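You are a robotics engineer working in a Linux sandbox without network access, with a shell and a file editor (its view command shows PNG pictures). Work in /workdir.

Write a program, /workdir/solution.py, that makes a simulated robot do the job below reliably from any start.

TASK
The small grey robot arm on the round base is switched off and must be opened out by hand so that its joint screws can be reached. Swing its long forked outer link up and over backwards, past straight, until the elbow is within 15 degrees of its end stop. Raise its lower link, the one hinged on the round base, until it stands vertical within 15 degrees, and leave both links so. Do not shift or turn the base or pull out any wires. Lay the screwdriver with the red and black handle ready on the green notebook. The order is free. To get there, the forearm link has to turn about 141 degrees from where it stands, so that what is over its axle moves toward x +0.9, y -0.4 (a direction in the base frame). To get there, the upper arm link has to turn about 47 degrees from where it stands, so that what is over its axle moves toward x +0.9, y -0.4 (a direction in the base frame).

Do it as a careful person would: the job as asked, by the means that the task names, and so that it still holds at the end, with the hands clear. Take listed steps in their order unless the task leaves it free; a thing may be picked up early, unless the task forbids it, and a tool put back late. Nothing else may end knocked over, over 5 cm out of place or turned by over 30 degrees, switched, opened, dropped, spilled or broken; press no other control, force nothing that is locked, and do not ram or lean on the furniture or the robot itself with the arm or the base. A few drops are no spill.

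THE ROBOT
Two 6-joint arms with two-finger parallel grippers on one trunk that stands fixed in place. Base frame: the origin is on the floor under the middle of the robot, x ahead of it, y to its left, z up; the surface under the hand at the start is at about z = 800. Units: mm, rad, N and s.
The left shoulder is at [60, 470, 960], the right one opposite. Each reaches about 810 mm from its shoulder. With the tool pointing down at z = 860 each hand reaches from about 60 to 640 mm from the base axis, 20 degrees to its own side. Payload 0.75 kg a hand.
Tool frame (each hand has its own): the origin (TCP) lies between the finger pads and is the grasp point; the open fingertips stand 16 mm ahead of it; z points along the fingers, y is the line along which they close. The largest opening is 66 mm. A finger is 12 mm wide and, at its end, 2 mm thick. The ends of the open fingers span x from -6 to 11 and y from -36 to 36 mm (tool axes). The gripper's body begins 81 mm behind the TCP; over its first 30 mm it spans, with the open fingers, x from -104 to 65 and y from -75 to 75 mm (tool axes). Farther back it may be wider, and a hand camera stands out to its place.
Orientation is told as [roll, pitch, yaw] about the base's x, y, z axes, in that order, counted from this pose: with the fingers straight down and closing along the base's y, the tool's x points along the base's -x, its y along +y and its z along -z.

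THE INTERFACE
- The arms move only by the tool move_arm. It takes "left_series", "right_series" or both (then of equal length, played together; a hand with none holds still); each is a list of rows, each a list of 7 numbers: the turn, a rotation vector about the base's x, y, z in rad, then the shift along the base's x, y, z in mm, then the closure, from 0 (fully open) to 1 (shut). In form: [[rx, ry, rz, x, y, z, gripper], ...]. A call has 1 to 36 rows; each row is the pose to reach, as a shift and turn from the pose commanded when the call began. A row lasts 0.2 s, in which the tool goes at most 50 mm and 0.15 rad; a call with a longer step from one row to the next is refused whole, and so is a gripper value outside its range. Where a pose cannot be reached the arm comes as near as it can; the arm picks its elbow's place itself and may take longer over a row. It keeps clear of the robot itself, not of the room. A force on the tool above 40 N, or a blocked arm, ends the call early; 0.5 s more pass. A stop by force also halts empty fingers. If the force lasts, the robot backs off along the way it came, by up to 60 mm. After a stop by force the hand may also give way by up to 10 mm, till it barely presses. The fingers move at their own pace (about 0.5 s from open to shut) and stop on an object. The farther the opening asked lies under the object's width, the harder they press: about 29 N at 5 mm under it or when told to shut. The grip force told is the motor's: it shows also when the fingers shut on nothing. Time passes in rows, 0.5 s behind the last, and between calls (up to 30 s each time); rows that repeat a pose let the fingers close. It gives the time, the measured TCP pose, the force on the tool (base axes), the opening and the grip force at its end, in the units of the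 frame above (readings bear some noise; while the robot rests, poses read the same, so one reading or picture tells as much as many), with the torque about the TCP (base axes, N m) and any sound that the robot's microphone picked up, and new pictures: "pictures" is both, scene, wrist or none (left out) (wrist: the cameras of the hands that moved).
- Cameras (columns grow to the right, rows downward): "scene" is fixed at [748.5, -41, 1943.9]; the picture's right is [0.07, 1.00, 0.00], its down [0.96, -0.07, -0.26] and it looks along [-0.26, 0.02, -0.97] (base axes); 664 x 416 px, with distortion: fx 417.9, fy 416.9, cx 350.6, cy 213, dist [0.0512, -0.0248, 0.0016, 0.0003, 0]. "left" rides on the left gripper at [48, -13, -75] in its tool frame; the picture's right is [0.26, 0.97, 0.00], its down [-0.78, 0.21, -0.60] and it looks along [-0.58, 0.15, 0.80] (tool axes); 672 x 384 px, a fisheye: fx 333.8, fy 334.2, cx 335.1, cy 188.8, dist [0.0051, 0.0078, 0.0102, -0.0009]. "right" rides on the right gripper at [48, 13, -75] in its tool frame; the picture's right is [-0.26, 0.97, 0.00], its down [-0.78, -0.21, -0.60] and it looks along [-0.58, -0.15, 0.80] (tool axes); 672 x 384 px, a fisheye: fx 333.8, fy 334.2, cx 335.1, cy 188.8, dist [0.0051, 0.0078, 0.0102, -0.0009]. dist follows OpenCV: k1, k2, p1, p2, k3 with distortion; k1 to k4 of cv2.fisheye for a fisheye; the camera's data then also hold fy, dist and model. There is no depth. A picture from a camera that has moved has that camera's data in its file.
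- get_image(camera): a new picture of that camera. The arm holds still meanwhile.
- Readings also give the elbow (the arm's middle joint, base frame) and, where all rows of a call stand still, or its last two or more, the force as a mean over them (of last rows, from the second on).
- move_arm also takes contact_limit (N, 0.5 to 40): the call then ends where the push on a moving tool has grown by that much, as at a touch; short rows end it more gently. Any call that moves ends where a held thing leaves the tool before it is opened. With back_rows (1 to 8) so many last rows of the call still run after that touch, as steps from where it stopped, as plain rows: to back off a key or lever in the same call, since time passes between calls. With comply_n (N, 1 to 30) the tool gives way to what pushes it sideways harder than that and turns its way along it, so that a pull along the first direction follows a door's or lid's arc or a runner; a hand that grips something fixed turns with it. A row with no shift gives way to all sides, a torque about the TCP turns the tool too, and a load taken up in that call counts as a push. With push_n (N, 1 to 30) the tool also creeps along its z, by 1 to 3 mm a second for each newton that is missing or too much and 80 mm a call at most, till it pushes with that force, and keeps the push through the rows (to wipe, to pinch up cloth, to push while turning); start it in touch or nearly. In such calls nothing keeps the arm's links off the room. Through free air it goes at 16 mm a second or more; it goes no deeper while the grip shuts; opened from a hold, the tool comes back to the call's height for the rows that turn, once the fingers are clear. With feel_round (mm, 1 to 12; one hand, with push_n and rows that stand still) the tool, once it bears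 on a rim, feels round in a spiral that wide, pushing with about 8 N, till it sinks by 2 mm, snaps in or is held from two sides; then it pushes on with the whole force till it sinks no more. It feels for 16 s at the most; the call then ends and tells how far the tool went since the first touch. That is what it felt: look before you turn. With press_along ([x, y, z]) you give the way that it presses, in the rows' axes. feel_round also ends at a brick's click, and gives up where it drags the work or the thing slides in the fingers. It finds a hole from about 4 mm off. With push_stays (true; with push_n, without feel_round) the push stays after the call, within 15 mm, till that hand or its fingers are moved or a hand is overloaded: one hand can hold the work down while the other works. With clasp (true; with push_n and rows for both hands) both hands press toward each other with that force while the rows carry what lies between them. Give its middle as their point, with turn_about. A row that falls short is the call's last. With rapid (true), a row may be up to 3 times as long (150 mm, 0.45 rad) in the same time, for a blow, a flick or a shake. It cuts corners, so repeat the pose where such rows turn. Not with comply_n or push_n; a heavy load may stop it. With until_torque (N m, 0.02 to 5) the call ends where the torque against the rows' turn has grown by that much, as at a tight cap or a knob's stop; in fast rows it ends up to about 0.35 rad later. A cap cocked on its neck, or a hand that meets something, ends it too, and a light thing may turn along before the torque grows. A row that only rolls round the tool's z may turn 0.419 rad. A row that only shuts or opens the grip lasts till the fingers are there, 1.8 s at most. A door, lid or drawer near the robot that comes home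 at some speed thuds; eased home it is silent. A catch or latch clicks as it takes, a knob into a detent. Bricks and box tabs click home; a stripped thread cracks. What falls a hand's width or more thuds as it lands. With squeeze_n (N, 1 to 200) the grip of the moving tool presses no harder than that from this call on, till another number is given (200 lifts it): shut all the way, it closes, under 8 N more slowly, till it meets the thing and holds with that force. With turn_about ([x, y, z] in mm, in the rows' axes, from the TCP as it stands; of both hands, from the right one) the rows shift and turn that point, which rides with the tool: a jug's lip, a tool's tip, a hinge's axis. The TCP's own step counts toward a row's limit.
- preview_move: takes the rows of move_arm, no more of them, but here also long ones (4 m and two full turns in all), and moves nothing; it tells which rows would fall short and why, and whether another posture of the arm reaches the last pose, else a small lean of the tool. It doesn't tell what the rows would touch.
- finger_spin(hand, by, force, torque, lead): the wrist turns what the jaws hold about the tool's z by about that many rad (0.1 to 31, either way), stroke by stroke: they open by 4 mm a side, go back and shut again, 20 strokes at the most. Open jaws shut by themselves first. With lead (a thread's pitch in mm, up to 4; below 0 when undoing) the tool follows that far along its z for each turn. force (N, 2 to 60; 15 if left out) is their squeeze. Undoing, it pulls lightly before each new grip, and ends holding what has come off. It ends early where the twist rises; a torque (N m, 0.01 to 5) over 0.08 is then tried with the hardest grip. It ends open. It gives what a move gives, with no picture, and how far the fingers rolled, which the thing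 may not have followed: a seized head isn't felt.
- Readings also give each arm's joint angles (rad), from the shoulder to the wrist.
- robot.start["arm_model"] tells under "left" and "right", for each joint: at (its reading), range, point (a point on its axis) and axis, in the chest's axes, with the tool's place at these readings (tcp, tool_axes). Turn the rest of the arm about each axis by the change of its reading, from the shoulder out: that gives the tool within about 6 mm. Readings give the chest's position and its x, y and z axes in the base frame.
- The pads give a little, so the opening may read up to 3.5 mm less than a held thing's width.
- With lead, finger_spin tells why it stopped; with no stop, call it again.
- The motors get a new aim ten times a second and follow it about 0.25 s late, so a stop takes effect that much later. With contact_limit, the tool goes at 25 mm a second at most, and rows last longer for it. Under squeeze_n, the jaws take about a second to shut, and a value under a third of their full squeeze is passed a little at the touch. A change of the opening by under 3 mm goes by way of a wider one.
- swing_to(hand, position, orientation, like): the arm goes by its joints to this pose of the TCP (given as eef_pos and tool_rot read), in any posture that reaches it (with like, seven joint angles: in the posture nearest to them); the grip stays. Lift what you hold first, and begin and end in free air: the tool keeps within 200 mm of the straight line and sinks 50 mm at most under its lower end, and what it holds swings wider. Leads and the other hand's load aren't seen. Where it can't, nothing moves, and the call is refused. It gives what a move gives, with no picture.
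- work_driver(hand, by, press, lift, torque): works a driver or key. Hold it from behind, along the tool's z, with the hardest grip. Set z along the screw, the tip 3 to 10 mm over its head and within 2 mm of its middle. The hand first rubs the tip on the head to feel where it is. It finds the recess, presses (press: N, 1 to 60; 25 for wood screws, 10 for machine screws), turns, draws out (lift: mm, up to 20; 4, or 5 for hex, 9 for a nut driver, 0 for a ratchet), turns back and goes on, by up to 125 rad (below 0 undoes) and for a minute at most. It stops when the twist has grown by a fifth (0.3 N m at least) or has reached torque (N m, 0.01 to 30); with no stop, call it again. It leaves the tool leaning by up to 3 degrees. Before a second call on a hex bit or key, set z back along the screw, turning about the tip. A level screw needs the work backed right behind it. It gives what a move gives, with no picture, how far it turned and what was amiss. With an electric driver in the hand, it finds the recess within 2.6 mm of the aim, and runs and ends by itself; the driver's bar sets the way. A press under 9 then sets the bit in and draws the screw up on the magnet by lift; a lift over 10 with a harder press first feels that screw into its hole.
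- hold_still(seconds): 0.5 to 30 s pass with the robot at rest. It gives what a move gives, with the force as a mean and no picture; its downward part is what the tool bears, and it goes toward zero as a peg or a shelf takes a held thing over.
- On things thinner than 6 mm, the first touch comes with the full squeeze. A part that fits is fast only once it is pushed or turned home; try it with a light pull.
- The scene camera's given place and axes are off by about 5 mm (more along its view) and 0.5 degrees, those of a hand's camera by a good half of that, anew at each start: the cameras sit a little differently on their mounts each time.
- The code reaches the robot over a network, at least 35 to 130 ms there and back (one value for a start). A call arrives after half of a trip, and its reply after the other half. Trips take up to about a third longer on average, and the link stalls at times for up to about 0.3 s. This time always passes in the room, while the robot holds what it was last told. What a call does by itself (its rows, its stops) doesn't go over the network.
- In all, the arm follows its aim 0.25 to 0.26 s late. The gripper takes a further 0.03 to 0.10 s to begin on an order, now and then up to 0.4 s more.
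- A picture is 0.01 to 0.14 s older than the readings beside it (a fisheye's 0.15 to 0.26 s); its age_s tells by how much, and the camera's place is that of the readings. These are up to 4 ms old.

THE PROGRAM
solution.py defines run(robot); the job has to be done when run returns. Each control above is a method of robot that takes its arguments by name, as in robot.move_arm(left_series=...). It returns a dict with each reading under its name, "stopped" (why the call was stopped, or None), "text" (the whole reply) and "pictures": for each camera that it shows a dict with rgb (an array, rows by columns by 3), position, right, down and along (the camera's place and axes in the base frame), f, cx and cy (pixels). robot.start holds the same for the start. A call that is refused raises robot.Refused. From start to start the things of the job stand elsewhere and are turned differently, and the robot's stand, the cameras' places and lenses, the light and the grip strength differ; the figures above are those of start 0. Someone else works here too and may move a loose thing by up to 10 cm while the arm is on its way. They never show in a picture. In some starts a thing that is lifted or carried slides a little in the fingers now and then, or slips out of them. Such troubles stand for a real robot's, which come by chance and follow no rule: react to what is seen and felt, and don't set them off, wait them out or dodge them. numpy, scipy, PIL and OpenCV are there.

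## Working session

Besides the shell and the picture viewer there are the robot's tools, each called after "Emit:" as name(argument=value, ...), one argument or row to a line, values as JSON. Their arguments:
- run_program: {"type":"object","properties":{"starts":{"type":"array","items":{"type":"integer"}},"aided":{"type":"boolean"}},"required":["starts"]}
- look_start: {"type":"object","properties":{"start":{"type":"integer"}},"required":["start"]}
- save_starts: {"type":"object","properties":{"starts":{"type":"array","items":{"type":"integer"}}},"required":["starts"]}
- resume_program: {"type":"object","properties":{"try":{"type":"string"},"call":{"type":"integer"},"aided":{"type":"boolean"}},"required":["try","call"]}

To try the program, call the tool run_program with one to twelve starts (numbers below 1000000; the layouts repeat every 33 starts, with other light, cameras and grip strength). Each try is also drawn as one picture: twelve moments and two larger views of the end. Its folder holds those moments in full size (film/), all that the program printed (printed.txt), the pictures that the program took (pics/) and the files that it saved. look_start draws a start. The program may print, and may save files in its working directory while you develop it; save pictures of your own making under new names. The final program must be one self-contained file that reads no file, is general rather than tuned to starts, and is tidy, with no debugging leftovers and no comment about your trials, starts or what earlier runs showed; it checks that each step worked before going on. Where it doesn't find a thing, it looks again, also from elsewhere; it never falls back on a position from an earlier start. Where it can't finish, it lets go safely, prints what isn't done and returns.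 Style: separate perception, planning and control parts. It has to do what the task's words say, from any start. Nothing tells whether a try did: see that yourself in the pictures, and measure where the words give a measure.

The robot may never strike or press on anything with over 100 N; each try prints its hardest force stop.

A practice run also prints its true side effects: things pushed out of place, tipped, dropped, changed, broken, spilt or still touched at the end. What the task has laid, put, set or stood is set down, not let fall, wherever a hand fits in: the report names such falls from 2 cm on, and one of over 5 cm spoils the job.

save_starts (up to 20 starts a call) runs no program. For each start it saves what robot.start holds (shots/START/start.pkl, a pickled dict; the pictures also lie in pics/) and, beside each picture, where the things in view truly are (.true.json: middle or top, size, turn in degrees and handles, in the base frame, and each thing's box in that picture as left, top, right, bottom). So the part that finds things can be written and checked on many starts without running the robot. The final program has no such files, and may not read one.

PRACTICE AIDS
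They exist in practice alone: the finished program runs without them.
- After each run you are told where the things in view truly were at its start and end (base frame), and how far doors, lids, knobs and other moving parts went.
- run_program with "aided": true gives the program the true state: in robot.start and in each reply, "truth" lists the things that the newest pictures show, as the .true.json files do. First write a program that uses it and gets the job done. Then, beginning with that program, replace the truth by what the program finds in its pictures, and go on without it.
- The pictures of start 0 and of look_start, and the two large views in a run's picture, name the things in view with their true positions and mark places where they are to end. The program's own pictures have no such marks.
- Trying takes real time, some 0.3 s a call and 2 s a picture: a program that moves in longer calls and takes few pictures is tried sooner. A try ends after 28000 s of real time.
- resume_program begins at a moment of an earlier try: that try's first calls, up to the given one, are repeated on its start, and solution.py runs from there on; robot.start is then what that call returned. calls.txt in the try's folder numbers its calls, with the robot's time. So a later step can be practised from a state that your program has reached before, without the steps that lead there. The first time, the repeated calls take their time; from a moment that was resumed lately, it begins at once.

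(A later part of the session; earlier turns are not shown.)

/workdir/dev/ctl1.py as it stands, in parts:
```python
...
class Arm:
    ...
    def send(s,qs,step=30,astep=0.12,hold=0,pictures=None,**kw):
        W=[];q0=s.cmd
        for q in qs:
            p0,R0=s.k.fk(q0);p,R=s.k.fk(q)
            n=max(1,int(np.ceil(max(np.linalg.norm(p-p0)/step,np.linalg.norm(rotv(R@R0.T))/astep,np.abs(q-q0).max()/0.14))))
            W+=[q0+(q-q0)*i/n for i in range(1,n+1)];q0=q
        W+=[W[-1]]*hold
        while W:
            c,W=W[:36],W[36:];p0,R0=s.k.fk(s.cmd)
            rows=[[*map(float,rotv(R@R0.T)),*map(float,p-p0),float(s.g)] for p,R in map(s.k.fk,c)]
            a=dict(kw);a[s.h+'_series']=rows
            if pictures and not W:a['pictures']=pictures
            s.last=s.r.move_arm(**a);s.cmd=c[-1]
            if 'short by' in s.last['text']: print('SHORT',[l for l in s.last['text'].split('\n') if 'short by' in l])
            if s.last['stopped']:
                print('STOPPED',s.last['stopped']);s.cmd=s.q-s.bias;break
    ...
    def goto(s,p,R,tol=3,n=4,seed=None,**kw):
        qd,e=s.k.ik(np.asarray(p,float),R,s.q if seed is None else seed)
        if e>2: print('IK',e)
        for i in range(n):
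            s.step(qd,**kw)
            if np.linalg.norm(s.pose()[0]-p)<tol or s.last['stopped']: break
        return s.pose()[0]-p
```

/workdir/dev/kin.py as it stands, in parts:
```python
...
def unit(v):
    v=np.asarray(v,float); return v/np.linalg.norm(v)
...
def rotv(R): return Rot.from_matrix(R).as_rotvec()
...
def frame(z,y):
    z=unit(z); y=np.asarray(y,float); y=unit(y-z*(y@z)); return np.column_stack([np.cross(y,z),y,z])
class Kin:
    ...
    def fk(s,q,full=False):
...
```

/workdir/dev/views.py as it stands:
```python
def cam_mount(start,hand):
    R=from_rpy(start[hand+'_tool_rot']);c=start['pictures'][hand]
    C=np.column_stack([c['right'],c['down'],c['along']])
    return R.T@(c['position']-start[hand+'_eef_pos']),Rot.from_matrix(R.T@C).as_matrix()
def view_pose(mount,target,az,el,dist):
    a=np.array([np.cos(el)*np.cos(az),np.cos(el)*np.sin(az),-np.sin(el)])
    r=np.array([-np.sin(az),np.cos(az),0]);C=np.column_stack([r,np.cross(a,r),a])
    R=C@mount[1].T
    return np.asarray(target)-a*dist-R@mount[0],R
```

```bash
cd /workdir; cat dev/cam.py dev/mont.py; ls runs/008_start7 runs/008_start7/pics runs/008_start7/film; cat runs/008_start7/printed.txt | cut -c1-200 | tail -50
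```

```text
from kin import *
class Cam:
    def __init__(s,p):
        s.rgb=p['rgb'];s.p=np.array(p['position'],float)
        s.R=Rot.from_matrix(np.column_stack([p['right'],p['down'],p['along']])).as_matrix()
        s.f=np.array([p['f'],p.get('fy',p['f'])]);s.c=np.array([p['cx'],p['cy']]);s.d=np.array(p.get('dist',[0]*5),float);s.fish=p.get('model')=='fisheye'
    def pix(s,X):
        if s.fish:
            r=np.hypot(X[...,0],X[...,1])+1e-9;t=np.arctan2(r,X[...,2]);t2=t*t;d=s.d
            k=t*(1+t2*(d[0]+t2*(d[1]+t2*(d[2]+t2*d[3]))))/r
            return X[...,:2]*k[...,None]*s.f+s.c
        x=X[...,0]/X[...,2];y=X[...,1]/X[...,2];r2=np.minimum(x*x+y*y,1.5);k1,k2,p1,p2,k3=s.d
        k=1+r2*(k1+r2*(k2+r2*k3))
        return np.stack([x*k+2*p1*x*y+p2*(r2+2*x*x),y*k+p1*(r2+2*y*y)+2*p2*x*y],-1)*s.f+s.c
    def proj(s,P,R=None,p=None):
        return s.pix((np.asarray(P,float)-(s.p if p is None else p))@(s.R if R is None else R))
    def local_rays(s,uv):
        uv=np.asarray(uv,float).reshape(-1,1,2);K=np.array([[s.f[0],0,s.c[0]],[0,s.f[1],s.c[1]],[0,0,1]])
        n=(cv2.fisheye.undistortPoints(uv,K,s.d[:4]) if s.fish else cv2.undistortPoints(uv,K,s.d)).reshape(-1,2)
        v=np.c_[n,np.ones(len(n))];return v/np.linalg.norm(v,axis=1,keepdims=True)
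    def rays(s,uv): return s.local_rays(uv)@s.R.T
    def on_plane(s,uv,z):
        r=s.rays(uv);return s.p+r*((z-s.p[2])/r[:,2])[:,None]
import sys,glob
from PIL import Image,ImageDraw
def mont(files,out,cols=3,rot=True,scale=1,crop=None):
    ims=[]
    for f in files:
        im=Image.open(f).convert('RGB')
        if rot and 'scene' not in f and 'film' not in f: im=im.rotate(180)
        if crop: im=im.crop(crop)
        if scale!=1: im=im.resize((int(im.width*scale),int(im.height*scale)),Image.BICUBIC)
        ImageDraw.Draw(im).text((3,3),'/'.join(f.split('/')[-3::2]),fill=(255,255,0));ims.append(im)
    w=max(i.width for i in ims);h=max(i.height for i in ims)
    W=Image.new('RGB',(w*cols,h*((len(ims)+cols-1)//cols)))
    for i,im in enumerate(ims): W.paste(im,(i%cols*w,i//cols*h))
    W.save(out)
if __name__=='__main__':
    mont(sys.argv[2:],'/workdir/pics/v.png',cols=int(sys.argv[1]))
runs/008_start7:
calls.txt
film
film.png
pics
printed.txt
solution.py

runs/008_start7/film:
00_0s.png
01_6s.png
02_17s.png
03_23s.png
04_28s.png
05_39s.png
06_44s.png
07_54s.png
08_60s.png
09_66s.png
10_76s.png
11_80s.png

runs/008_start7/pics:
000_left.json
000_left.png
000_right.json
000_right.png
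000_scene.json
000_scene.png
003_right.json
003_right.png
006_right.json
006_right.png
012_right.json
012_right.png
039_right.json
039_right.png
052_right.json
052_right.png
066_right.json
066_right.png
095_right.json
095_right.png
-17 f= 75 [0.1 0.3 0.4] [78.4, 42.9, 150.4, ([762.0, -233.0, 824.0], -86.0, 0)] [ 0.2   0.82  1.36  1.82  1.15 -0.95]
-13 f= 79 [ 0.3 -0.2 -0.8] [80.7, 43.2, 150.4, ([762.0, -233.0, 824.0], -86.0, 0)] [ 0.24  0.77  1.48  1.9   1.14 -0.97]
-1 f= 91 [-0.2  0.3 -0.3] [94.8, 43.3, 150.6, ([762.0, -233.0, 824.0], -86.0, 0)] [ 0.25  0.7   1.54  1.99  1.09 -0.8 ]
11 f= 103 [0.6 0.6 0.2] [108.1, 43.4, 150.9, ([762.0, -233.0, 824.0], -86.0, 0)] [ 0.26  0.64  1.58  2.07  1.04 -0.6 ]
23 f= 115 [-0.6 -0.  -0.1] [121.0, 43.5, 151.0, ([762.0, -233.0, 824.0], -86.0, 0)] [ 0.25  0.62  1.55  2.07  1.03 -0.36]
35 f= 127 [-0.  -0.3 -0.6] [133.4, 43.6, 151.4, ([762.0, -233.0, 824.0], -86.0, 0)] [ 0.23  0.62  1.5   2.06  1.01 -0.1 ]
47 f= 139 [-1.2 -0.2  1.5] [145.1, 43.8, 151.9, ([762.0, -233.0, 824.0], -86.0, 0)] [0.22 0.62 1.44 2.06 0.98 0.15]
59 f= 151 [ 0.2 -0.3  0.6] [156.1, 44.0, 152.7, ([762.0, -233.0, 824.0], -86.0, 0)] [0.2  0.64 1.36 2.02 0.93 0.43]
71 f= 163 [-0.1 -0.5  0.8] [166.9, 44.1, 153.4, ([762.0, -233.0, 824.0], -86.0, 0)] [0.18 0.67 1.28 1.99 0.88 0.69]
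83 f= 175 [0.1 0.1 0.1] [177.1, 44.3, 154.4, ([762.0, -233.0, 824.0], -86.0, 0)] [0.16 0.71 1.18 1.91 0.83 0.99]
95 f= 187 [ 1.1 -0.5 -0.6] [180.0, 48.9, 158.1, ([762.0, -233.0, 824.0], -86.0, 0)] [0.14 0.78 1.03 1.78 0.8  1.34]
42 f= 134 [-0.7 -1.9 -0.7] [180.0, 49.0, 158.6, ([762.0, -233.0, 824.0], -86.0, 0)] [0.15 0.83 1.17 1.98 0.87 0.94]
51 f= 143 [-0.2  2.7 -1.3] [180.0, 53.8, 158.6, ([762.0, -233.0, 824.0], -86.0, 0)] [0.14 0.87 1.08 2.01 0.83 1.12]
60 f= 152 [-0.5  0.8  0.5] [180.0, 62.1, 158.7, ([761.0, -234.0, 824.0], -85.0, 0)] [0.13 0.91 1.   2.06 0.78 1.28]
69 f= 161 [-1.5  0.9  0.4] [180.0, 69.6, 158.9, ([759.0, -236.0, 825.0], -81.0, 1)] [0.13 0.95 0.92 2.08 0.71 1.46]
78 f= 170 [-0.1 -0.3  0.8] [180.0, 76.1, 158.9, ([759.0, -237.0, 827.0], -81.0, 3)] [0.13 1.   0.82 2.08 0.61 1.66]
87 f= 179 [0.2 0.  0.5] [180.0, 85.1, 158.6, None] [0.14 1.06 0.7  1.99 0.48 1.93]
[180.0, 87.2, 155.8, ([778.0, -239.0, 824.0], -103.0, 0)]
Traceback (most recent call last):
  File "solution.py", line 129, in run
    look(20,80,50,10,340);look(20,80,35,20,360)
    ~~~~^^^^^^^^^^^^^^^^^
  File "solution.py", line 103, in look
    A.goto(p,R,n=2,seed=[0,.5,1.2,.5,1,-1.2]);log.append(robot.get_image(camera='right'))
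    ~~~~~~^^^^^^^^^^^^^^^^^^^^^^^^^^^^^^^^^^^
  File "solution.py", line 78, in goto
    s.step(qd,**kw)
    ~~~~~~^^^^^^^^^
  File "solution.py", line 69, in step
    s.send([c],**kw)
    ~~~~~~^^^^^^^^^^
  File "solution.py", line 61, in send
    s.last=s.r.move_arm(**a);s.cmd=c[-1]
           ~~~~~~~~~~~~^^^^^
Refused: row 1 steps farther than a row can; nothing moved
```

```bash
cd /workdir; python3 dev/mont.py 2 runs/008_start7/pics/0{03,06,12,39,52,66,95}_right.png runs/008_start2/pics/095_right.png; ls runs/008_start2/pics; cat runs/008_start7/calls.txt | head -5
```

```text
000_left.json
000_left.png
000_right.json
000_right.png
000_scene.json
000_scene.png
003_right.json
003_right.png
006_right.json
006_right.png
012_right.json
012_right.png
038_right.json
038_right.png
051_right.json
051_right.png
065_right.json
065_right.png
093_right.json
093_right.png
1 2.9 s move_arm
2 3.9 s move_arm
3 4.0 s get_image
4 6.3 s move_arm
5 6.4 s get_imageTraceback (most recent call last):
  File "/workdir/dev/mont.py", line 16, in <module>
    mont(sys.argv[2:],'/workdir/pics/v.png',cols=int(sys.argv[1]))
    ~~~~^^^^^^^^^^^^^^^^^^^^^^^^^^^^^^^^^^^^^^^^^^^^^^^^^^^^^^^^^^
  File "/workdir/dev/mont.py", line 6, in mont
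    im=Image.open(f).convert('RGB')
       ~~~~~~~~~~^^^
    fp = builtins.open(filename, "rb")
FileNotFoundError: [Errno 2] No such file or directory: 'runs/008_start2/pics/095_right.png'
```

View /workdir/runs/008_start7/film.png

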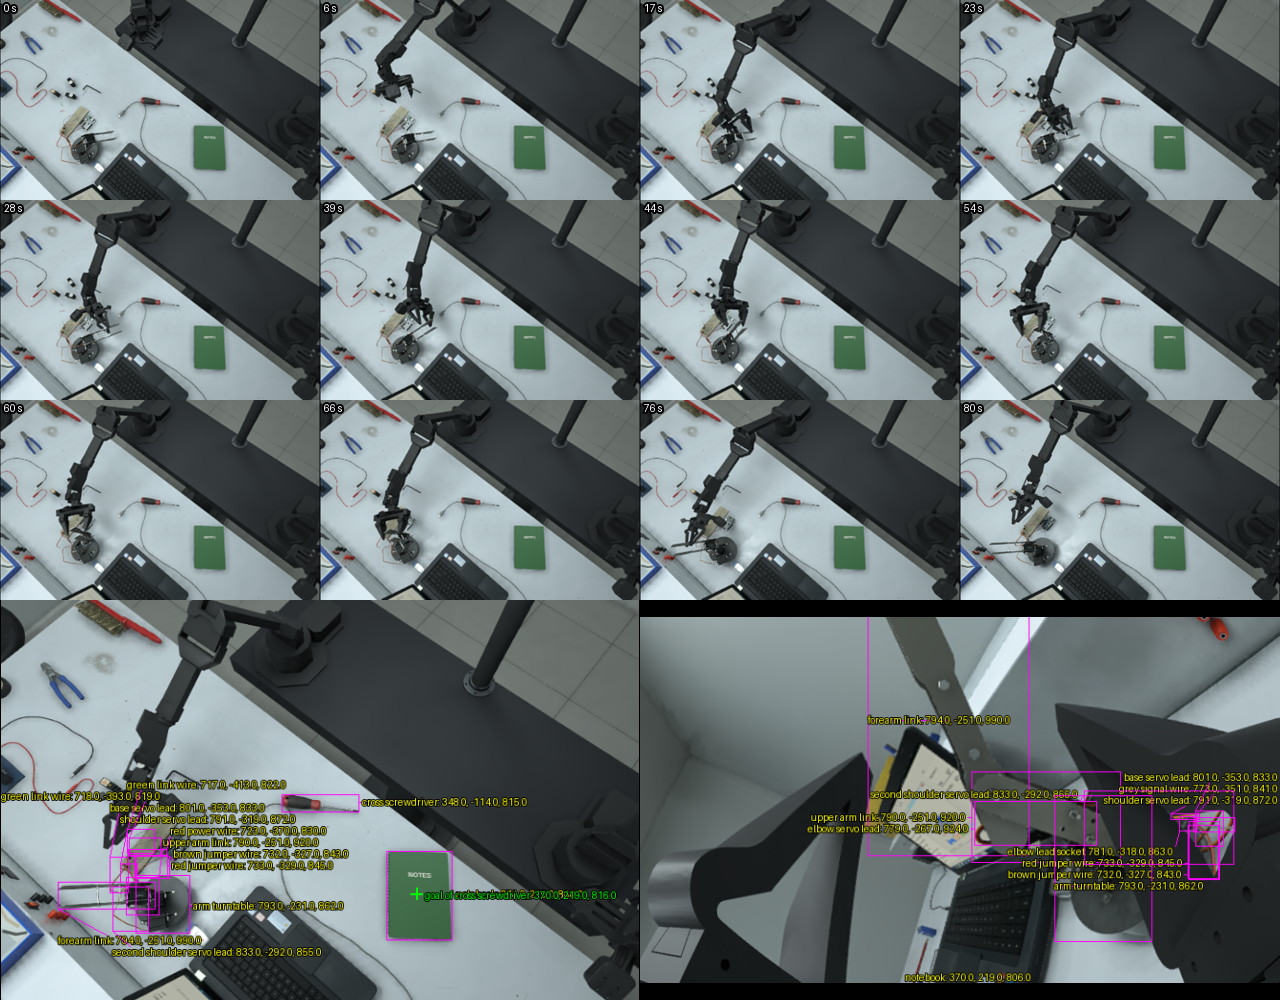

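```bash
cd /workdir; python3 dev/mont.py 2 runs/008_start7/pics/0{03,06,12,39,52,66,95}_right.png runs/008_start2/pics/093_right.png
```

```text
(no output)
```

View /workdir/pics/v.png

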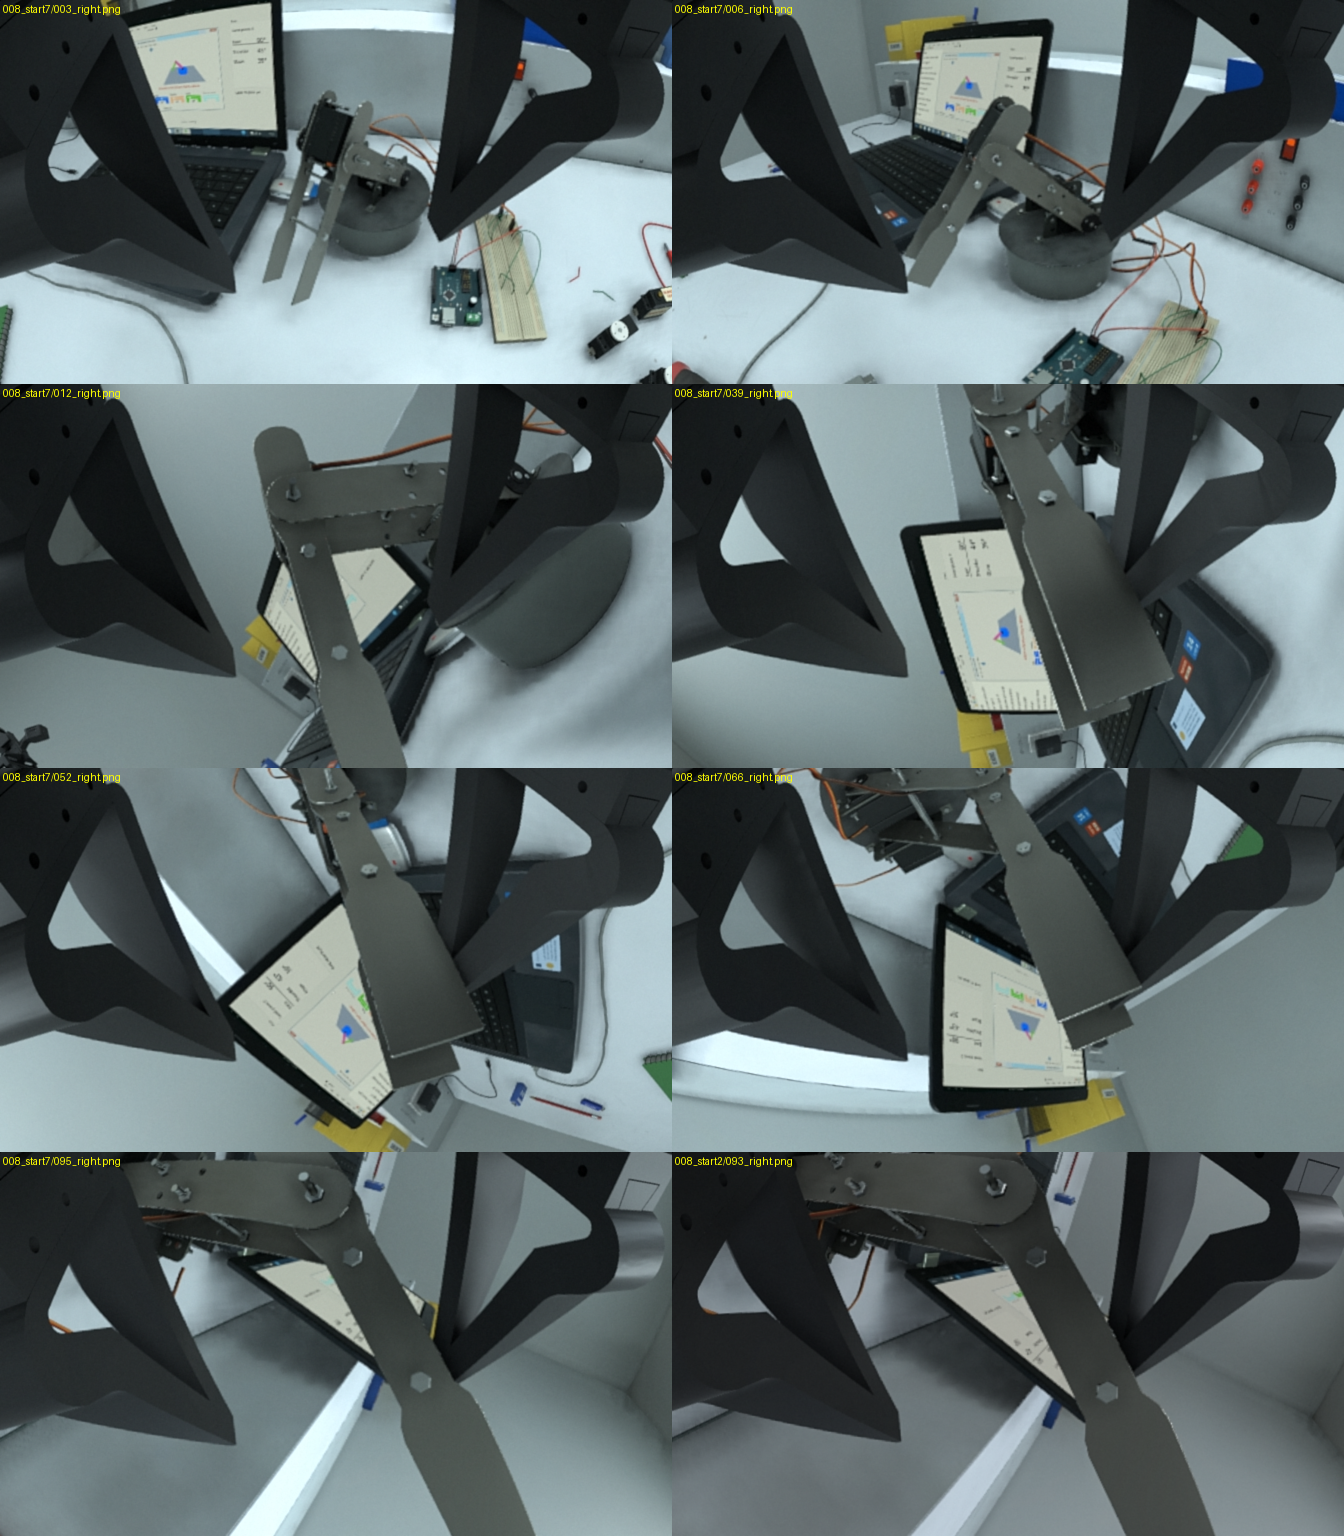

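```bash
cd /workdir/dev; python3 - <<'E'
import re
s=open('ctl1.py').read()
old=s[s.index("            p0,R0=s.k.fk(q0);p,R=s.k.fk(q)\n"):s.index("        W+=[W[-1]]*hold")]
new='''            n=max(1,int(np.ceil(np.abs(q-q0).max()/0.14)))
            while True:
                w=[q0+(q-q0)*i/n for i in range(n+1)];F=[s.k.fk(x) for x in w]
                k=max(max(np.linalg.norm(b[0]-a[0])/step,np.linalg.norm(rotv(b[1]@a[1].T))/astep) for a,b in zip(F,F[1:]))
                if k<=1: break
                n=max(n+1,int(n*k))
            W+=w[1:];q0=q
'''
open('ctl1.py','w').write(s.replace(old,new))
E
python3 - <<'E'
import json,glob
for i in range(33):
    T={t['name']:t for t in json.load(open(f'/workdir/shots/{i}/pics/000_scene.true.json'))} if False else None
import pickle
for i in range(33):
    f=glob.glob(f'/workdir/shots/{i}/**/*scene*.true.json',recursive=True)[0]
    d=json.load(open(f)); d=d if isinstance(d,list) else d.get('things',d)
    T={t['name']:t for t in d}
    print(i,T['upper arm link']['pivot'][1],end=' | ')
print(); print(T['arm turntable']); print(T['forearm link']); print(T['small robot arm'])
E
```

```text
0 -291.0 | 1 -291.0 | 2 -341.0 | 3 -291.0 | 4 -341.0 | 5 -291.0 | 6 -291.0 | 7 -241.0 | 8 -291.0 | 9 -291.0 | 10 -291.0 | 11 -291.0 | 12 -341.0 | 13 -241.0 | 14 -291.0 | 15 -291.0 | 16 -291.0 | 17 -241.0 | 18 -291.0 | 19 -291.0 | 20 -291.0 | 21 -291.0 | 22 -291.0 | 23 -291.0 | 24 -291.0 | 25 -391.0 | 26 -341.0 | 27 -341.0 | 28 -291.0 | 29 -291.0 | 30 -291.0 | 31 -341.0 | 32 -291.0 | Traceback (most recent call last):
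  File "<stdin>", line 10, in <module>
KeyError: 'arm turntable'
```

```bash
cd /workdir/dev; cat > ex7.py <<'E'
import os
def state(r):
    T={t['name']:t for t in r.get('truth',[])}
    b=T.get('small robot arm')
    return [T[n]['now'] if n in T else None for n in('forearm link','upper arm link','arm turntable')]+[(*b['centre'],b['yaw'],b['tilt']) if b else None]
def run(robot):
    st=int(os.getcwd().split('start')[-1])
    var=VAR[st];off=var.get('off',(0,0,0))
    A=Arm(robot,'right');log=[robot.start];out_=open('out.txt','w');print(st,var,file=out_)
    T={t['name']:t for t in robot.start['truth']}
    S=np.array(T['upper arm link']['pivot']);Ax=unit(T['upper arm link']['axis']);U=np.array([Ax[1],-Ax[0],0]);Z=np.array([0,0,1.])
    rad=np.radians;m=cam_mount(robot.start,'right');SH=np.array([60,-470,960.])
    def look(u,z,az,el,dist):
        p,R=view_pose(m,S+U*u+Z*z,rad(az),rad(el),dist)
        A.goto(p,R,n=2,seed=[0,.5,1.2,.5,1,-1.2]);log.append(robot.get_image(camera='right'))
    def pose(al,ph,r,gap,td,tn=0,out=0,lat=0,closed=False):
        d=-U*np.cos(rad(ph))+Z*np.sin(rad(ph));n=U*np.sin(rad(ph))+Z*np.cos(rad(ph))
        E=S+117.7*(-U*np.cos(rad(al))+Z*np.sin(rad(al)))+U*off[0]+Z*off[2]+Ax*off[1]
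        C=E+r*d-(np.interp(r,[73,81],[9,12.2])+gap)*n+(lat-18.3)*Ax
        loc=np.array([2.5,7 if closed else -33,-4])
        for k in np.arange(0,1,.01):
            R=frame(Ax+np.tan(rad(td))*d+np.tan(rad(tn))*n+k*U,n);p=C-R@loc
            if np.linalg.norm(p-199.8*R[:,2]-SH)<582: break
        pose.k=k
        return p-out*R[:,2],R
    def show(*a): print(*a,round(np.degrees(np.arctan(pose.k))),state(A.last),file=out_)
    look(-75,20,15,42,310);look(-75,20,50,30,300)
    p,R=pose(42.8,-53,92,18,25,0,50)
    for h in(60,30,10,0): A.goto(p+[0,0,h],R,n=1)
    for out in(35,20,10,0): A.goto(*pose(42.8,-53,92,18,25,0,out),n=2)
    for ph in np.arange(-61,-16,4): e=A.goto(*pose(42.8,ph,92,0,np.interp(ph,[-53,-17],[25,10]),0),n=1,step=10)
    show('ph',ph)
    for r in(92,105,120): A.goto(*pose(42.8,ph,r,8,10,0),n=1,step=10)
    for i,ph in enumerate(np.arange(-17,84,4)):
        e=A.goto(*pose(42.8,ph,np.interp(ph,[-17,83],[120,var.get('r1',112)]),0,np.interp(ph,[-17,10],[10,0]),lat=np.interp(ph,[-17,83],[0,var.get('lat1',0)])),n=1,step=10)
        if i%5==0: show('ph',ph)
    cl=var.get('closed',False);r0,r1=var['r'];l0=var.get('lat1',0);l1=var.get('lat2',0)
    if cl:
        for out in(0,20,45): A.goto(*pose(42.8,83,112,8,0,0,out),n=1)
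        A.g=1.
        for out in(45,45,20,0): A.goto(*pose(42.8,83,r0,12,0,0,out,closed=True),n=2)
    elif r0<100:
        for r in np.linspace(112,r0,4): A.goto(*pose(42.8,83,r,8,0),n=1,step=10)
    for i,al in enumerate(np.arange(40,89,2)):
        e=A.goto(*pose(al,al+45,np.interp(al,[40,88],[r0,r1]),0,0,lat=np.interp(al,[40,88],[l0,l1]),closed=cl),n=1,step=10,pictures='wrist' if i in(12,) else None)
        if i%3==0: show('al',al)
    log.append(robot.get_image(camera='right'));show('end')
    for gap,out in((5,0),(12,0),(12,20),(12,50),(12,90)): A.goto(*pose(al,al+45,r1,gap,0,0,out,lat=l1,closed=cl),n=1)
    A.g=0.
    look(20,80,50,10,340);look(20,80,35,20,360)
    show('final');out_.close()
    pickle.dump(log,open('log.pkl','wb'))
E
cat > var.py <<'E'
VAR={7:dict(r=(112,45)),13:dict(r=(70,45)),17:dict(r=(112,65),closed=True),0:dict(r=(112,70)),25:dict(r=(112,45),lat1=4,lat2=4),1:dict(r=(112,95),closed=True)}
E
cat kin.py ctl1.py views.py var.py ex7.py > ../solution.py
```

```text
(no output)
```

Emit:
run_program(
  starts=[7,13,17,0,25,1],
  aided=true,
)

```text
start 7: the program ran to its end; ended at 94 s after 93 calls; force stops 0; side effects: none; picture: runs/009_start7/film.png
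truly, at the start (base frame, mm): forearm link middle [696.0, -201.0, 938.0], turned to 39.0 degrees (shut 0.0, open 180.0); upper arm link middle [742.0, -226.0, 903.0], turned to 42.8 degrees (shut 15.0, open 165.0); cross screwdriver middle [348.0, -114.0, 815.0], turned 122.0 degrees; notebook middle [370.0, 219.0, 806.0], turned 128.0 degrees; usb stick middle [552.0, 444.0, 804.0], turned -110.0 degrees; square usb plug middle [515.0, -232.0, 806.0], turned -90.0 degrees
truly, at the end (base frame, mm): forearm link middle [793.0, -251.0, 990.0], turned to 180.0 degrees (shut 0.0, open 180.0); upper arm link middle [790.0, -252.0, 920.0], turned to 86.3 degrees (shut 15.0, open 165.0); cross screwdriver middle [348.0, -114.0, 815.0], turned 122.0 degrees; notebook middle [370.0, 219.0, 806.0], turned 128.0 degrees; green link wire middle [681.0, -384.0, 816.0]; spare servo middle [620.0, -500.0, 821.0], turned -65.0 degrees; board socket middle [631.0, -324.0, 809.0], slid to -0.0 (shut 0.0, open 0.0); wire offcut middle [564.0, -465.0, 801.0], turned -10.0 degrees; red power wire middle [723.0, -371.0, 830.0]; red jumper wire middle [733.0, -331.0, 845.0]; green link wire middle [716.0, -414.0, 822.0]; brown jumper wire middle [733.0, -329.0, 843.0]; hex key middle [530.0, -445.0, 802.0], turned -80.0 degrees; green link wire middle [717.0, -395.0, 819.0]; controller board middle [668.0, -333.0, 807.0], turned -88.0 degrees; elbow servo lead middle [779.0, -269.0, 923.0]
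truly, parts that move: forearm link turns from 0 (shut) to 180 (open) degrees: 39 at the start, 39 to 180 on the way, 180 at the end; upper arm link turns from 15 (shut) to 165 (open) degrees: 42.8 at the start, 42.8 to 86.3 on the way, 86.3 at the end; arm turntable turns from 0 (shut) to 180 (open) degrees: 150 at the start, 150 to 161.8 on the way, 157.4 at the end; board socket slides from 0 (shut) to 0 (open) mm: -0 at the start, -0 to -0 on the way, -0 at the end; reset button slides from 0 (shut) to 1 (open) mm: -0 at the start, -0 to -0 on the way, -0 at the end; right arrow key slides from 0 (shut) to 2 (open) mm: -0 at the start, -0 to -0 on the way, -0 at the end; end key slides from 0 (shut) to 2 (open) mm: -0 at the start, -0 to -0 on the way, -0 at the end; down arrow key slides from 0 (shut) to 2 (open) mm: -0 at the start, -0 to -0 on the way, -0 at the end

start 13: the program ran to its end; ended at 100 s after 97 calls; force stops 0; side effects: none; picture: runs/009_start13/film.png
truly, at the start (base frame, mm): forearm link middle [696.0, -201.0, 938.0], turned to 39.0 degrees (shut 0.0, open 180.0); upper arm link middle [742.0, -226.0, 903.0], turned to 42.8 degrees (shut 15.0, open 165.0); cross screwdriver middle [305.0, -183.0, 815.0], turned 13.0 degrees; notebook middle [321.0, 92.0, 806.0], turned -151.0 degrees; square usb plug middle [515.0, -232.0, 806.0], turned -90.0 degrees; usb stick middle [552.0, 444.0, 804.0], turned -110.0 degrees
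truly, at the end (base frame, mm): forearm link middle [791.0, -251.0, 990.0], turned to 180.0 degrees (shut 0.0, open 180.0); upper arm link middle [787.0, -251.0, 920.0], turned to 88.3 degrees (shut 15.0, open 165.0); cross screwdriver middle [305.0, -183.0, 815.0], turned 13.0 degrees; notebook middle [321.0, 92.0, 806.0], turned -151.0 degrees; green link wire middle [681.0, -384.0, 816.0]; spare servo middle [620.0, -500.0, 821.0], turned -65.0 degrees; board socket middle [631.0, -324.0, 809.0], slid to -0.0 (shut 0.0, open 0.0); wire offcut middle [563.0, -465.0, 801.0], turned -10.0 degrees; red power wire middle [723.0, -371.0, 830.0]; red jumper wire middle [733.0, -331.0, 845.0]; green link wire middle [716.0, -414.0, 822.0]; brown jumper wire middle [733.0, -329.0, 843.0]; hex key middle [530.0, -445.0, 802.0], turned -80.0 degrees; green link wire middle [717.0, -395.0, 819.0]; controller board middle [668.0, -333.0, 807.0], turned -87.0 degrees; elbow servo lead middle [777.0, -270.0, 924.0]
truly, parts that move: forearm link turns from 0 (shut) to 180 (open) degrees: 39 at the start, 39 to 180 on the way, 180 at the end; upper arm link turns from 15 (shut) to 165 (open) degrees: 42.8 at the start, 42.8 to 88.3 on the way, 88.3 at the end; arm turntable turns from 0 (shut) to 180 (open) degrees: 150 at the start, 150 to 155.6 on the way, 154.1 at the end; board socket slides from 0 (shut) to 0 (open) mm: -0 at the start, -0 to -0 on the way, -0 at the end; reset button slides from 0 (shut) to 1 (open) mm: -0 at the start, -0 to -0 on the way, -0 at the end; right arrow key slides from 0 (shut) to 2 (open) mm: -0 at the start, -0 to -0 on the way, -0 at the end; end key slides from 0 (shut) to 2 (open) mm: -0 at the start, -0 to -0 on the way, -0 at the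 end; down arrow key slides from 0 (shut) to 2 (open) mm: -0 at the start, -0 to -0 on the way, -0 at the end

start 17: the program ran to its end; ended at 99 s after 101 calls; force stops 0; side effects: none; picture: runs/009_start17/film.png
truly, at the start (base frame, mm): forearm link middle [696.0, -201.0, 938.0], turned to 39.0 degrees (shut 0.0, open 180.0); upper arm link middle [742.0, -226.0, 903.0], turned to 42.8 degrees (shut 15.0, open 165.0); cross screwdriver middle [367.0, -198.0, 815.0], turned -111.0 degrees; notebook middle [346.0, 237.0, 806.0], turned -119.0 degrees; square usb plug middle [515.0, -232.0, 806.0], turned -90.0 degrees; usb stick middle [552.0, 444.0, 804.0], turned -110.0 degrees
truly, at the end (base frame, mm): forearm link middle [784.0, -243.0, 990.0], turned to 180.0 degrees (shut 0.0, open 180.0); upper arm link middle [779.0, -244.0, 920.0], turned to 87.8 degrees (shut 15.0, open 165.0); cross screwdriver middle [367.0, -198.0, 815.0], turned -111.0 degrees; notebook middle [346.0, 237.0, 806.0], turned -119.0 degrees; green link wire middle [682.0, -383.0, 816.0]; board socket middle [631.0, -324.0, 809.0], slid to -0.0 (shut 0.0, open 0.0); spare servo middle [620.0, -500.0, 821.0], turned -65.0 degrees; wire offcut middle [564.0, -465.0, 801.0], turned -10.0 degrees; red power wire middle [724.0, -371.0, 830.0]; red jumper wire middle [733.0, -330.0, 845.0]; hex key middle [530.0, -445.0, 802.0], turned -80.0 degrees; brown jumper wire middle [733.0, -328.0, 843.0]; green link wire middle [717.0, -414.0, 822.0]; green link wire middle [718.0, -394.0, 819.0]; controller board middle [668.0, -333.0, 807.0], turned -87.0 degrees; elbow servo lead middle [772.0, -265.0, 924.0]
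truly, parts that move: forearm link turns from 0 (shut) to 180 (open) degrees: 39 at the start, 39 to 180 on the way, 180 at the end; upper arm link turns from 15 (shut) to 165 (open) degrees: 42.8 at the start, 42.8 to 87.8 on the way, 87.8 at the end; arm turntable turns from 0 (shut) to 180 (open) degrees: 150 at the start, 149.6 to 151.4 on the way, 150.2 at the end; right arrow key slides from 0 (shut) to 2 (open) mm: -0 at the start, -0 to -0 on the way, -0 at the end; end key slides from 0 (shut) to 2 (open) mm: -0 at the start, -0 to -0 on the way, -0 at the end; board socket slides from 0 (shut) to 0 (open) mm: -0 at the start, -0 to -0 on the way, -0 at the end; reset button slides from 0 (shut) to 1 (open) mm: -0 at the start, -0 to -0 on the way, -0 at the end; down arrow key slides from 0 (shut) to 2 (open) mm: -0 at the start, -0 to -0 on the way, -0 at the end

start 0: the program ran to its end; ended at 86 s after 92 calls; force stops 0; side effects: none; picture: runs/009_start0/film.png
truly, at the start (base frame, mm): forearm link middle [696.0, -251.0, 938.0], turned to 39.0 degrees (shut 0.0, open 180.0); upper arm link middle [742.0, -276.0, 903.0], turned to 42.8 degrees (shut 15.0, open 165.0); cross screwdriver middle [368.0, -179.0, 815.0], turned 134.0 degrees; notebook middle [356.0, 222.0, 806.0], turned -10.0 degrees; square usb plug middle [515.0, -282.0, 806.0], turned -90.0 degrees
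truly, at the end (base frame, mm): forearm link middle [782.0, -291.0, 990.0], turned to 180.0 degrees (shut 0.0, open 180.0); upper arm link middle [777.0, -291.0, 920.0], turned to 88.1 degrees (shut 15.0, open 165.0); cross screwdriver middle [368.0, -179.0, 815.0], turned 134.0 degrees; notebook middle [356.0, 222.0, 806.0], turned -10.0 degrees; green link wire middle [681.0, -433.0, 816.0]; board socket middle [631.0, -374.0, 809.0], slid to -0.0 (shut 0.0, open 0.0); spare servo middle [620.0, -550.0, 821.0], turned -65.0 degrees; red power wire middle [723.0, -421.0, 830.0]; wire offcut middle [564.0, -515.0, 801.0], turned -10.0 degrees; red jumper wire middle [733.0, -380.0, 845.0]; brown jumper wire middle [732.0, -378.0, 843.0]; green link wire middle [716.0, -463.0, 822.0]; hex key middle [530.0, -495.0, 802.0], turned -80.0 degrees; controller board middle [667.0, -383.0, 807.0], turned -87.0 degrees; green link wire middle [718.0, -444.0, 819.0]; elbow servo lead middle [771.0, -313.0, 924.0]
truly, parts that move: forearm link turns from 0 (shut) to 180 (open) degrees: 39 at the start, 39 to 180 on the way, 180 at the end; upper arm link turns from 15 (shut) to 165 (open) degrees: 42.8 at the start, 42.8 to 88.1 on the way, 88.1 at the end; board socket slides from 0 (shut) to 0 (open) mm: -0 at the start, -0 to -0 on the way, -0 at the end; arm turntable turns from 0 (shut) to 180 (open) degrees: 150 at the start, 149.7 to 154.8 on the way, 154 at the end; right arrow key slides from 0 (shut) to 2 (open) mm: -0 at the start, -0 to -0 on the way, -0 at the end; reset button slides from 0 (shut) to 1 (open) mm: -0 at the start, -0 to -0 on the way, -0 at the end; end key slides from 0 (shut) to 2 (open) mm: -0 at the start, -0 to -0 on the way, -0 at the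 end; down arrow key slides from 0 (shut) to 2 (open) mm: -0 at the start, -0 to -0 on the way, -0 at the end

start 25: the program ran to its end; ended at 91 s after 94 calls; force stops 1, the hardest at 40 N; side effects: board was pushed out of place; picture: runs/009_start25/film.png
truly, at the start (base frame, mm): forearm link middle [696.0, -351.0, 938.0], turned to 39.0 degrees (shut 0.0, open 180.0); upper arm link middle [742.0, -376.0, 903.0], turned to 42.8 degrees (shut 15.0, open 165.0); cross screwdriver middle [319.0, -154.0, 815.0], turned 42.0 degrees; notebook middle [420.0, 61.0, 806.0], turned 2.0 degrees; square usb plug middle [515.0, -382.0, 806.0], turned -90.0 degrees
truly, at the end (base frame, mm): forearm link middle [644.0, -466.0, 932.0], turned to 179.9 degrees (shut 0.0, open 180.0); upper arm link middle [702.0, -461.0, 892.0], turned to 29.1 degrees (shut 15.0, open 165.0); cross screwdriver middle [319.0, -154.0, 815.0], turned 42.0 degrees; notebook middle [420.0, 61.0, 806.0], turned 2.0 degrees; elbow servo lead middle [700.0, -482.0, 891.0]; board socket middle [617.0, -546.0, 809.0], slid to -0.0 (shut 0.0, open 0.0); red jumper wire middle [717.0, -529.0, 845.0]; reset button middle [621.0, -533.0, 807.0], slid to -0.0 (shut 0.0, open 1.0); brown jumper wire middle [717.0, -528.0, 842.0]; controller board middle [654.0, -545.0, 807.0], turned -73.0 degrees; spare servo middle [620.0, -650.0, 821.0], turned -65.0 degrees; green link wire middle [680.0, -590.0, 816.0]; red power wire middle [718.0, -569.0, 829.0]; shoulder servo lead middle [764.0, -506.0, 869.0]; wire offcut middle [563.0, -615.0, 801.0], turned -10.0 degrees; elbow lead socket middle [762.0, -512.0, 864.0], turned 24.0 degrees
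truly, parts that move: forearm link turns from 0 (shut) to 180 (open) degrees: 39 at the start, 39 to 180 on the way, 179.9 at the end; upper arm link turns from 15 (shut) to 165 (open) degrees: 42.8 at the start, 29.1 to 81.5 on the way, 29.1 at the end; arm turntable turns from 0 (shut) to 180 (open) degrees: 150 at the start, 108.2 to 157 on the way, 157 at the end; right arrow key slides from 0 (shut) to 2 (open) mm: -0 at the start, -0 to -0 on the way, -0 at the end; end key slides from 0 (shut) to 2 (open) mm: -0 at the start, -0 to -0 on the way, -0 at the end; down arrow key slides from 0 (shut) to 2 (open) mm: -0 at the start, -0 to -0 on the way, -0 at the end; board socket slides from 0 (shut) to 0 (open) mm: -0 at the start, -0 to -0 on the way, -0 at the end; reset button slides from 0 (shut) to 1 (open) mm: -0 at the start, -0 to -0 on the way, -0 at the end
STOPPED stopped in row 2 (right hand): the force on the tool passed its limit at 40 N (the readings are from after the stop); the commanded pose is now the measured one

start 1: the program ran to its end; ended at 96 s after 100 calls; force stops 0; side effects: none; picture: runs/009_start1/film.png
truly, at the start (base frame, mm): forearm link middle [696.0, -251.0, 938.0], turned to 39.0 degrees (shut 0.0, open 180.0); upper arm link middle [742.0, -276.0, 903.0], turned to 42.8 degrees (shut 15.0, open 165.0); cross screwdriver middle [314.0, -188.0, 815.0], turned 18.0 degrees; notebook middle [373.0, 126.0, 806.0], turned -14.0 degrees; square usb plug middle [515.0, -282.0, 806.0], turned -90.0 degrees; usb stick middle [552.0, 394.0, 804.0], turned -110.0 degrees
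truly, at the end (base frame, mm): forearm link middle [789.0, -295.0, 989.0], turned to 180.0 degrees (shut 0.0, open 180.0); upper arm link middle [780.0, -294.0, 920.0], turned to 92.0 degrees (shut 15.0, open 165.0); cross screwdriver middle [314.0, -188.0, 815.0], turned 18.0 degrees; notebook middle [373.0, 126.0, 806.0], turned -14.0 degrees; green link wire middle [681.0, -434.0, 816.0]; spare servo middle [620.0, -550.0, 821.0], turned -65.0 degrees; board socket middle [631.0, -374.0, 809.0], slid to -0.0 (shut 0.0, open 0.0); wire offcut middle [564.0, -515.0, 801.0], turned -10.0 degrees; red power wire middle [723.0, -421.0, 830.0]; red jumper wire middle [733.0, -381.0, 845.0]; hex key middle [530.0, -495.0, 802.0], turned -80.0 degrees; green link wire middle [716.0, -464.0, 822.0]; brown jumper wire middle [733.0, -379.0, 843.0]; green link wire middle [718.0, -444.0, 819.0]; controller board middle [668.0, -383.0, 807.0], turned -87.0 degrees; elbow servo lead middle [774.0, -315.0, 924.0]
truly, parts that move: forearm link turns from 0 (shut) to 180 (open) degrees: 39 at the start, 39 to 180 on the way, 180 at the end; upper arm link turns from 15 (shut) to 165 (open) degrees: 42.8 at the start, 42.8 to 92 on the way, 92 at the end; arm turntable turns from 0 (shut) to 180 (open) degrees: 150 at the start, 149.8 to 153.7 on the way, 151.2 at the end; right arrow key slides from 0 (shut) to 2 (open) mm: -0 at the start, -0 to -0 on the way, -0 at the end; board socket slides from 0 (shut) to 0 (open) mm: -0 at the start, -0 to -0 on the way, -0 at the end; reset button slides from 0 (shut) to 1 (open) mm: -0 at the start, -0 to -0 on the way, -0 at the end; end key slides from 0 (shut) to 2 (open) mm: -0 at the start, -0 to -0 on the way, -0 at the end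; down arrow key slides from 0 (shut) to 2 (open) mm: -0 at the start, -0 to -0 on the way, -0 at the end
```

```bash
cd /workdir; cat runs/009_*/out.txt | sed 's/\.0,/,/g; s/\.0)/)/g'
```

```text
0 {'r': (112, 70)}
ph -17 0 [77.6, 42.9, 150, (762, -283, 824, -86, 0)]
ph -17 0 [78, 43, 150, (762, -283, 824, -86, 0)]
ph 3 0 [97.2, 43.1, 149.9, (762, -283, 824, -86, 0)]
ph 23 0 [118.2, 43.2, 150.3, (762, -283, 824, -86, 0)]
ph 43 0 [135.8, 43.3, 150.9, (762, -283, 824, -86, 0)]
ph 63 0 [154, 43.4, 151.2, (762, -283, 824, -86, 0)]
ph 83 0 [173.1, 43.5, 151.8, (762, -283, 824, -86, 0)]
al 40 0 [173.7, 43.5, 151.8, (762, -283, 824, -86, 0)]
al 46 0 [180, 45, 152.1, (762, -283, 824, -86, 0)]
al 52 5 [180, 50.5, 153.1, (762, -283, 824, -86, 0)]
al 58 11 [180, 56.3, 154.6, (762, -283, 824, -86, 0)]
al 64 16 [180, 61.6, 154.7, (762, -283, 824, -86, 0)]
al 70 21 [180, 67.4, 154.8, (762, -283, 825, -85, 0)]
al 76 26 [180, 75.2, 154.8, (762, -283, 824, -85, 0)]
al 82 32 [180, 80.1, 154.8, (762, -283, 824, -85, 0)]
al 88 38 [180, 87.6, 154.1, (762, -283, 824, -86, 0)]
end 38 [180, 87.6, 154.1, (762, -283, 824, -86, 0)]
final 34 [180, 88.1, None, None]
1 {'r': (112, 95), 'closed': True}
ph -17 0 [73.4, 42.9, 149.9, (762, -283, 824, -86, 0)]
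ph -17 0 [74.4, 42.9, 149.8, (762, -283, 824, -86, 0)]
ph 3 0 [93.1, 43.1, 150, (762, -283, 824, -86, 0)]
ph 23 0 [111.8, 43.3, 150.3, (762, -283, 824, -86, 0)]
ph 43 0 [134.3, 43.5, 150.7, (762, -283, 824, -86, 0)]
ph 63 0 [155.6, 43.7, 151.1, (762, -283, 824, -86, 0)]
ph 83 0 [173.8, 43.8, 151.3, (762, -283, 824, -86, 0)]
al 40 0 [176.8, 43.9, 151.3, (762, -283, 824, -86, 0)]
al 46 0 [180, 47.8, 151.4, (762, -283, 824, -86, 0)]
al 52 0 [180, 53.2, 151.5, (762, -283, 824, -86, 0)]
al 58 1 [180, 59.8, 153.4, (762, -283, 824, -86, 0)]
al 64 8 [180, 64.8, 153.4, None]
al 70 16 [180, 70.8, 153.5, None]
al 76 24 [180, 77.1, 153.5, None]
al 82 34 [180, 82.6, 153.7, None]
al 88 45 [180, 91.3, 151.4, None]
end 45 [180, 91.3, 151.4, None]
final 43 [180, 92, None, None]
13 {'r': (70, 45)}
ph -17 0 [78, 43, 150.2, (762, -233, 824, -86, 0)]
ph -17 0 [79.5, 43, 150.1, (762, -233, 824, -86, 0)]
ph 3 0 [99.7, 43.2, 150.6, (762, -233, 824, -86, 0)]
ph 23 0 [122.6, 43.4, 151, (762, -233, 824, -86, 0)]
ph 43 0 [141.3, 43.5, 151, (762, -233, 824, -86, 0)]
ph 63 0 [161.9, 43.8, 151.5, (762, -233, 824, -86, 0)]
ph 83 0 [179, 44, 152.4, (762, -233, 824, -86, 0)]
al 40 0 [180, 44.4, 152.6, (762, -233, 824, -86, 0)]
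al 46 0 [180, 50.2, 154, (762, -233, 824, -85, 0)]
al 52 5 [180, 55.8, 154.5, (761, -234, 824, -85, 0)]
al 58 9 [180, 61, 155.1, (760, -235, 824, -83, 0)]
al 64 13 [180, 66.2, 155.5, (759, -237, 825, -82, 0)]
al 70 17 [180, 72.4, 155.6, (759, -237, 825, -81, 0)]
al 76 22 [180, 76.7, 155.6, (759, -237, 826, -81, 1)]
al 82 27 [180, 81.8, 155.5, (760, -238, 827, -82, 3)]
al 88 32 [180, 88.2, 154.2, (773, -240, 824, -96, 0)]
end 32 [180, 88.2, 154.2, (773, -240, 824, -96, 0)]
final 28 [180, 88.3, None, None]
17 {'r': (112, 65), 'closed': True}
ph -17 0 [74, 42.8, 149.9, (762, -233, 824, -86, 0)]
ph -17 0 [74.9, 42.8, 149.9, (762, -233, 824, -86, 0)]
ph 3 0 [94, 42.9, 150, (762, -233, 824, -86, 0)]
ph 23 0 [114.1, 43.1, 150.2, (762, -233, 824, -86, 0)]
ph 43 0 [132.8, 43.3, 150.3, (762, -233, 824, -86, 0)]
ph 63 0 [153.1, 43.4, 150.7, (762, -233, 824, -86, 0)]
ph 83 0 [171.3, 43.5, 151, (762, -233, 824, -86, 0)]
al 40 0 [176.3, 43.5, 151.1, (762, -233, 824, -86, 0)]
al 46 0 [180, 47.9, 151.1, (762, -233, 824, -86, 0)]
al 52 0 [180, 54, 151, (762, -233, 824, -86, 0)]
al 58 1 [180, 59.4, 151, (762, -233, 824, -86, 0)]
al 64 7 [180, 65.9, 151.1, None]
al 70 13 [180, 71.2, 151.2, None]
al 76 20 [180, 78.4, 151.3, None]
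al 82 27 [180, 80.9, 151.4, None]
al 88 37 [180, 87.7, 150.2, None]
end 37 [180, 87.7, 150.2, None]
final 31 [180, 87.8, None, None]
25 {'r': (112, 45), 'lat1': 4, 'lat2': 4}
ph -17 0 [73.8, 42.8, 149.9, (762, -383, 824, -86, 0)]
ph -17 0 [73.9, 42.8, 149.8, (762, -383, 824, -86, 0)]
ph 3 0 [93.9, 42.9, 149.6, (762, -383, 824, -86, 0)]
ph 23 0 [113.4, 43, 149.7, (762, -383, 824, -86, 0)]
ph 43 0 [132.4, 43.2, 149.9, (762, -383, 824, -86, 0)]
ph 63 0 [152.7, 43.3, 150, (762, -383, 824, -86, 0)]
ph 83 0 [172.9, 43.4, 150.2, (762, -383, 824, -86, 0)]
al 40 0 [173.4, 43.4, 150.2, (762, -383, 824, -86, 0)]
al 46 2 [180, 44.7, 150.3, (762, -383, 824, -86, 0)]
al 52 7 [180, 50.3, 151.4, (762, -383, 824, -86, 0)]
al 58 12 [180, 55.8, 152.7, (762, -383, 824, -86, 0)]
al 64 17 [180, 61.6, 153.9, (761, -384, 824, -85, 0)]
al 70 21 [180, 68.1, 154.2, (761, -384, 824, -85, 0)]
al 76 25 [180, 72.7, 153.7, (761, -384, 824, -85, 0)]
al 82 29 [180, 77.1, 153.3, (761, -384, 824, -85, 0)]
al 88 32 [180, 81.5, 148.3, (759, -384, 824, -83, 0)]
end 32 [180, 81.5, 148.3, (759, -384, 824, -83, 0)]
final 29 [179.9, 29.1, None, None]
7 {'r': (112, 45)}
ph -17 0 [78.2, 42.9, 150.5, (762, -233, 824, -86, 0)]
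ph -17 0 [79.5, 43.1, 150.4, (762, -233, 824, -86, 0)]
ph 3 0 [100.4, 43.2, 150.8, (762, -233, 824, -86, 0)]
ph 23 0 [122.8, 43.3, 151.4, (762, -233, 824, -86, 0)]
ph 43 0 [141, 43.4, 151.9, (762, -233, 824, -86, 0)]
ph 63 0 [159.4, 43.6, 153, (762, -233, 824, -86, 0)]
ph 83 0 [176.9, 43.9, 154.7, (762, -233, 824, -86, 0)]
al 40 0 [177.4, 43.9, 154.8, (762, -233, 824, -86, 0)]
al 46 1 [180, 47.3, 156.2, (762, -233, 824, -86, 0)]
al 52 6 [180, 52.9, 159.2, (762, -233, 824, -85, 0)]
al 58 10 [180, 58.1, 161, (761, -234, 824, -85, 0)]
al 64 15 [180, 65.1, 161.7, (760, -235, 824, -83, 0)]
al 70 20 [180, 69.8, 161.8, (760, -236, 826, -83, 2)]
al 76 24 [180, 75.9, 161.8, (760, -236, 826, -83, 2)]
al 82 28 [180, 79.4, 161.7, (761, -237, 828, -84, 4)]
al 88 32 [180, 86, 159.1, (780, -240, 824, -105, 0)]
end 32 [180, 86, 159.1, (780, -240, 824, -105, 0)]
final 28 [180, 86.3, None, None]
```

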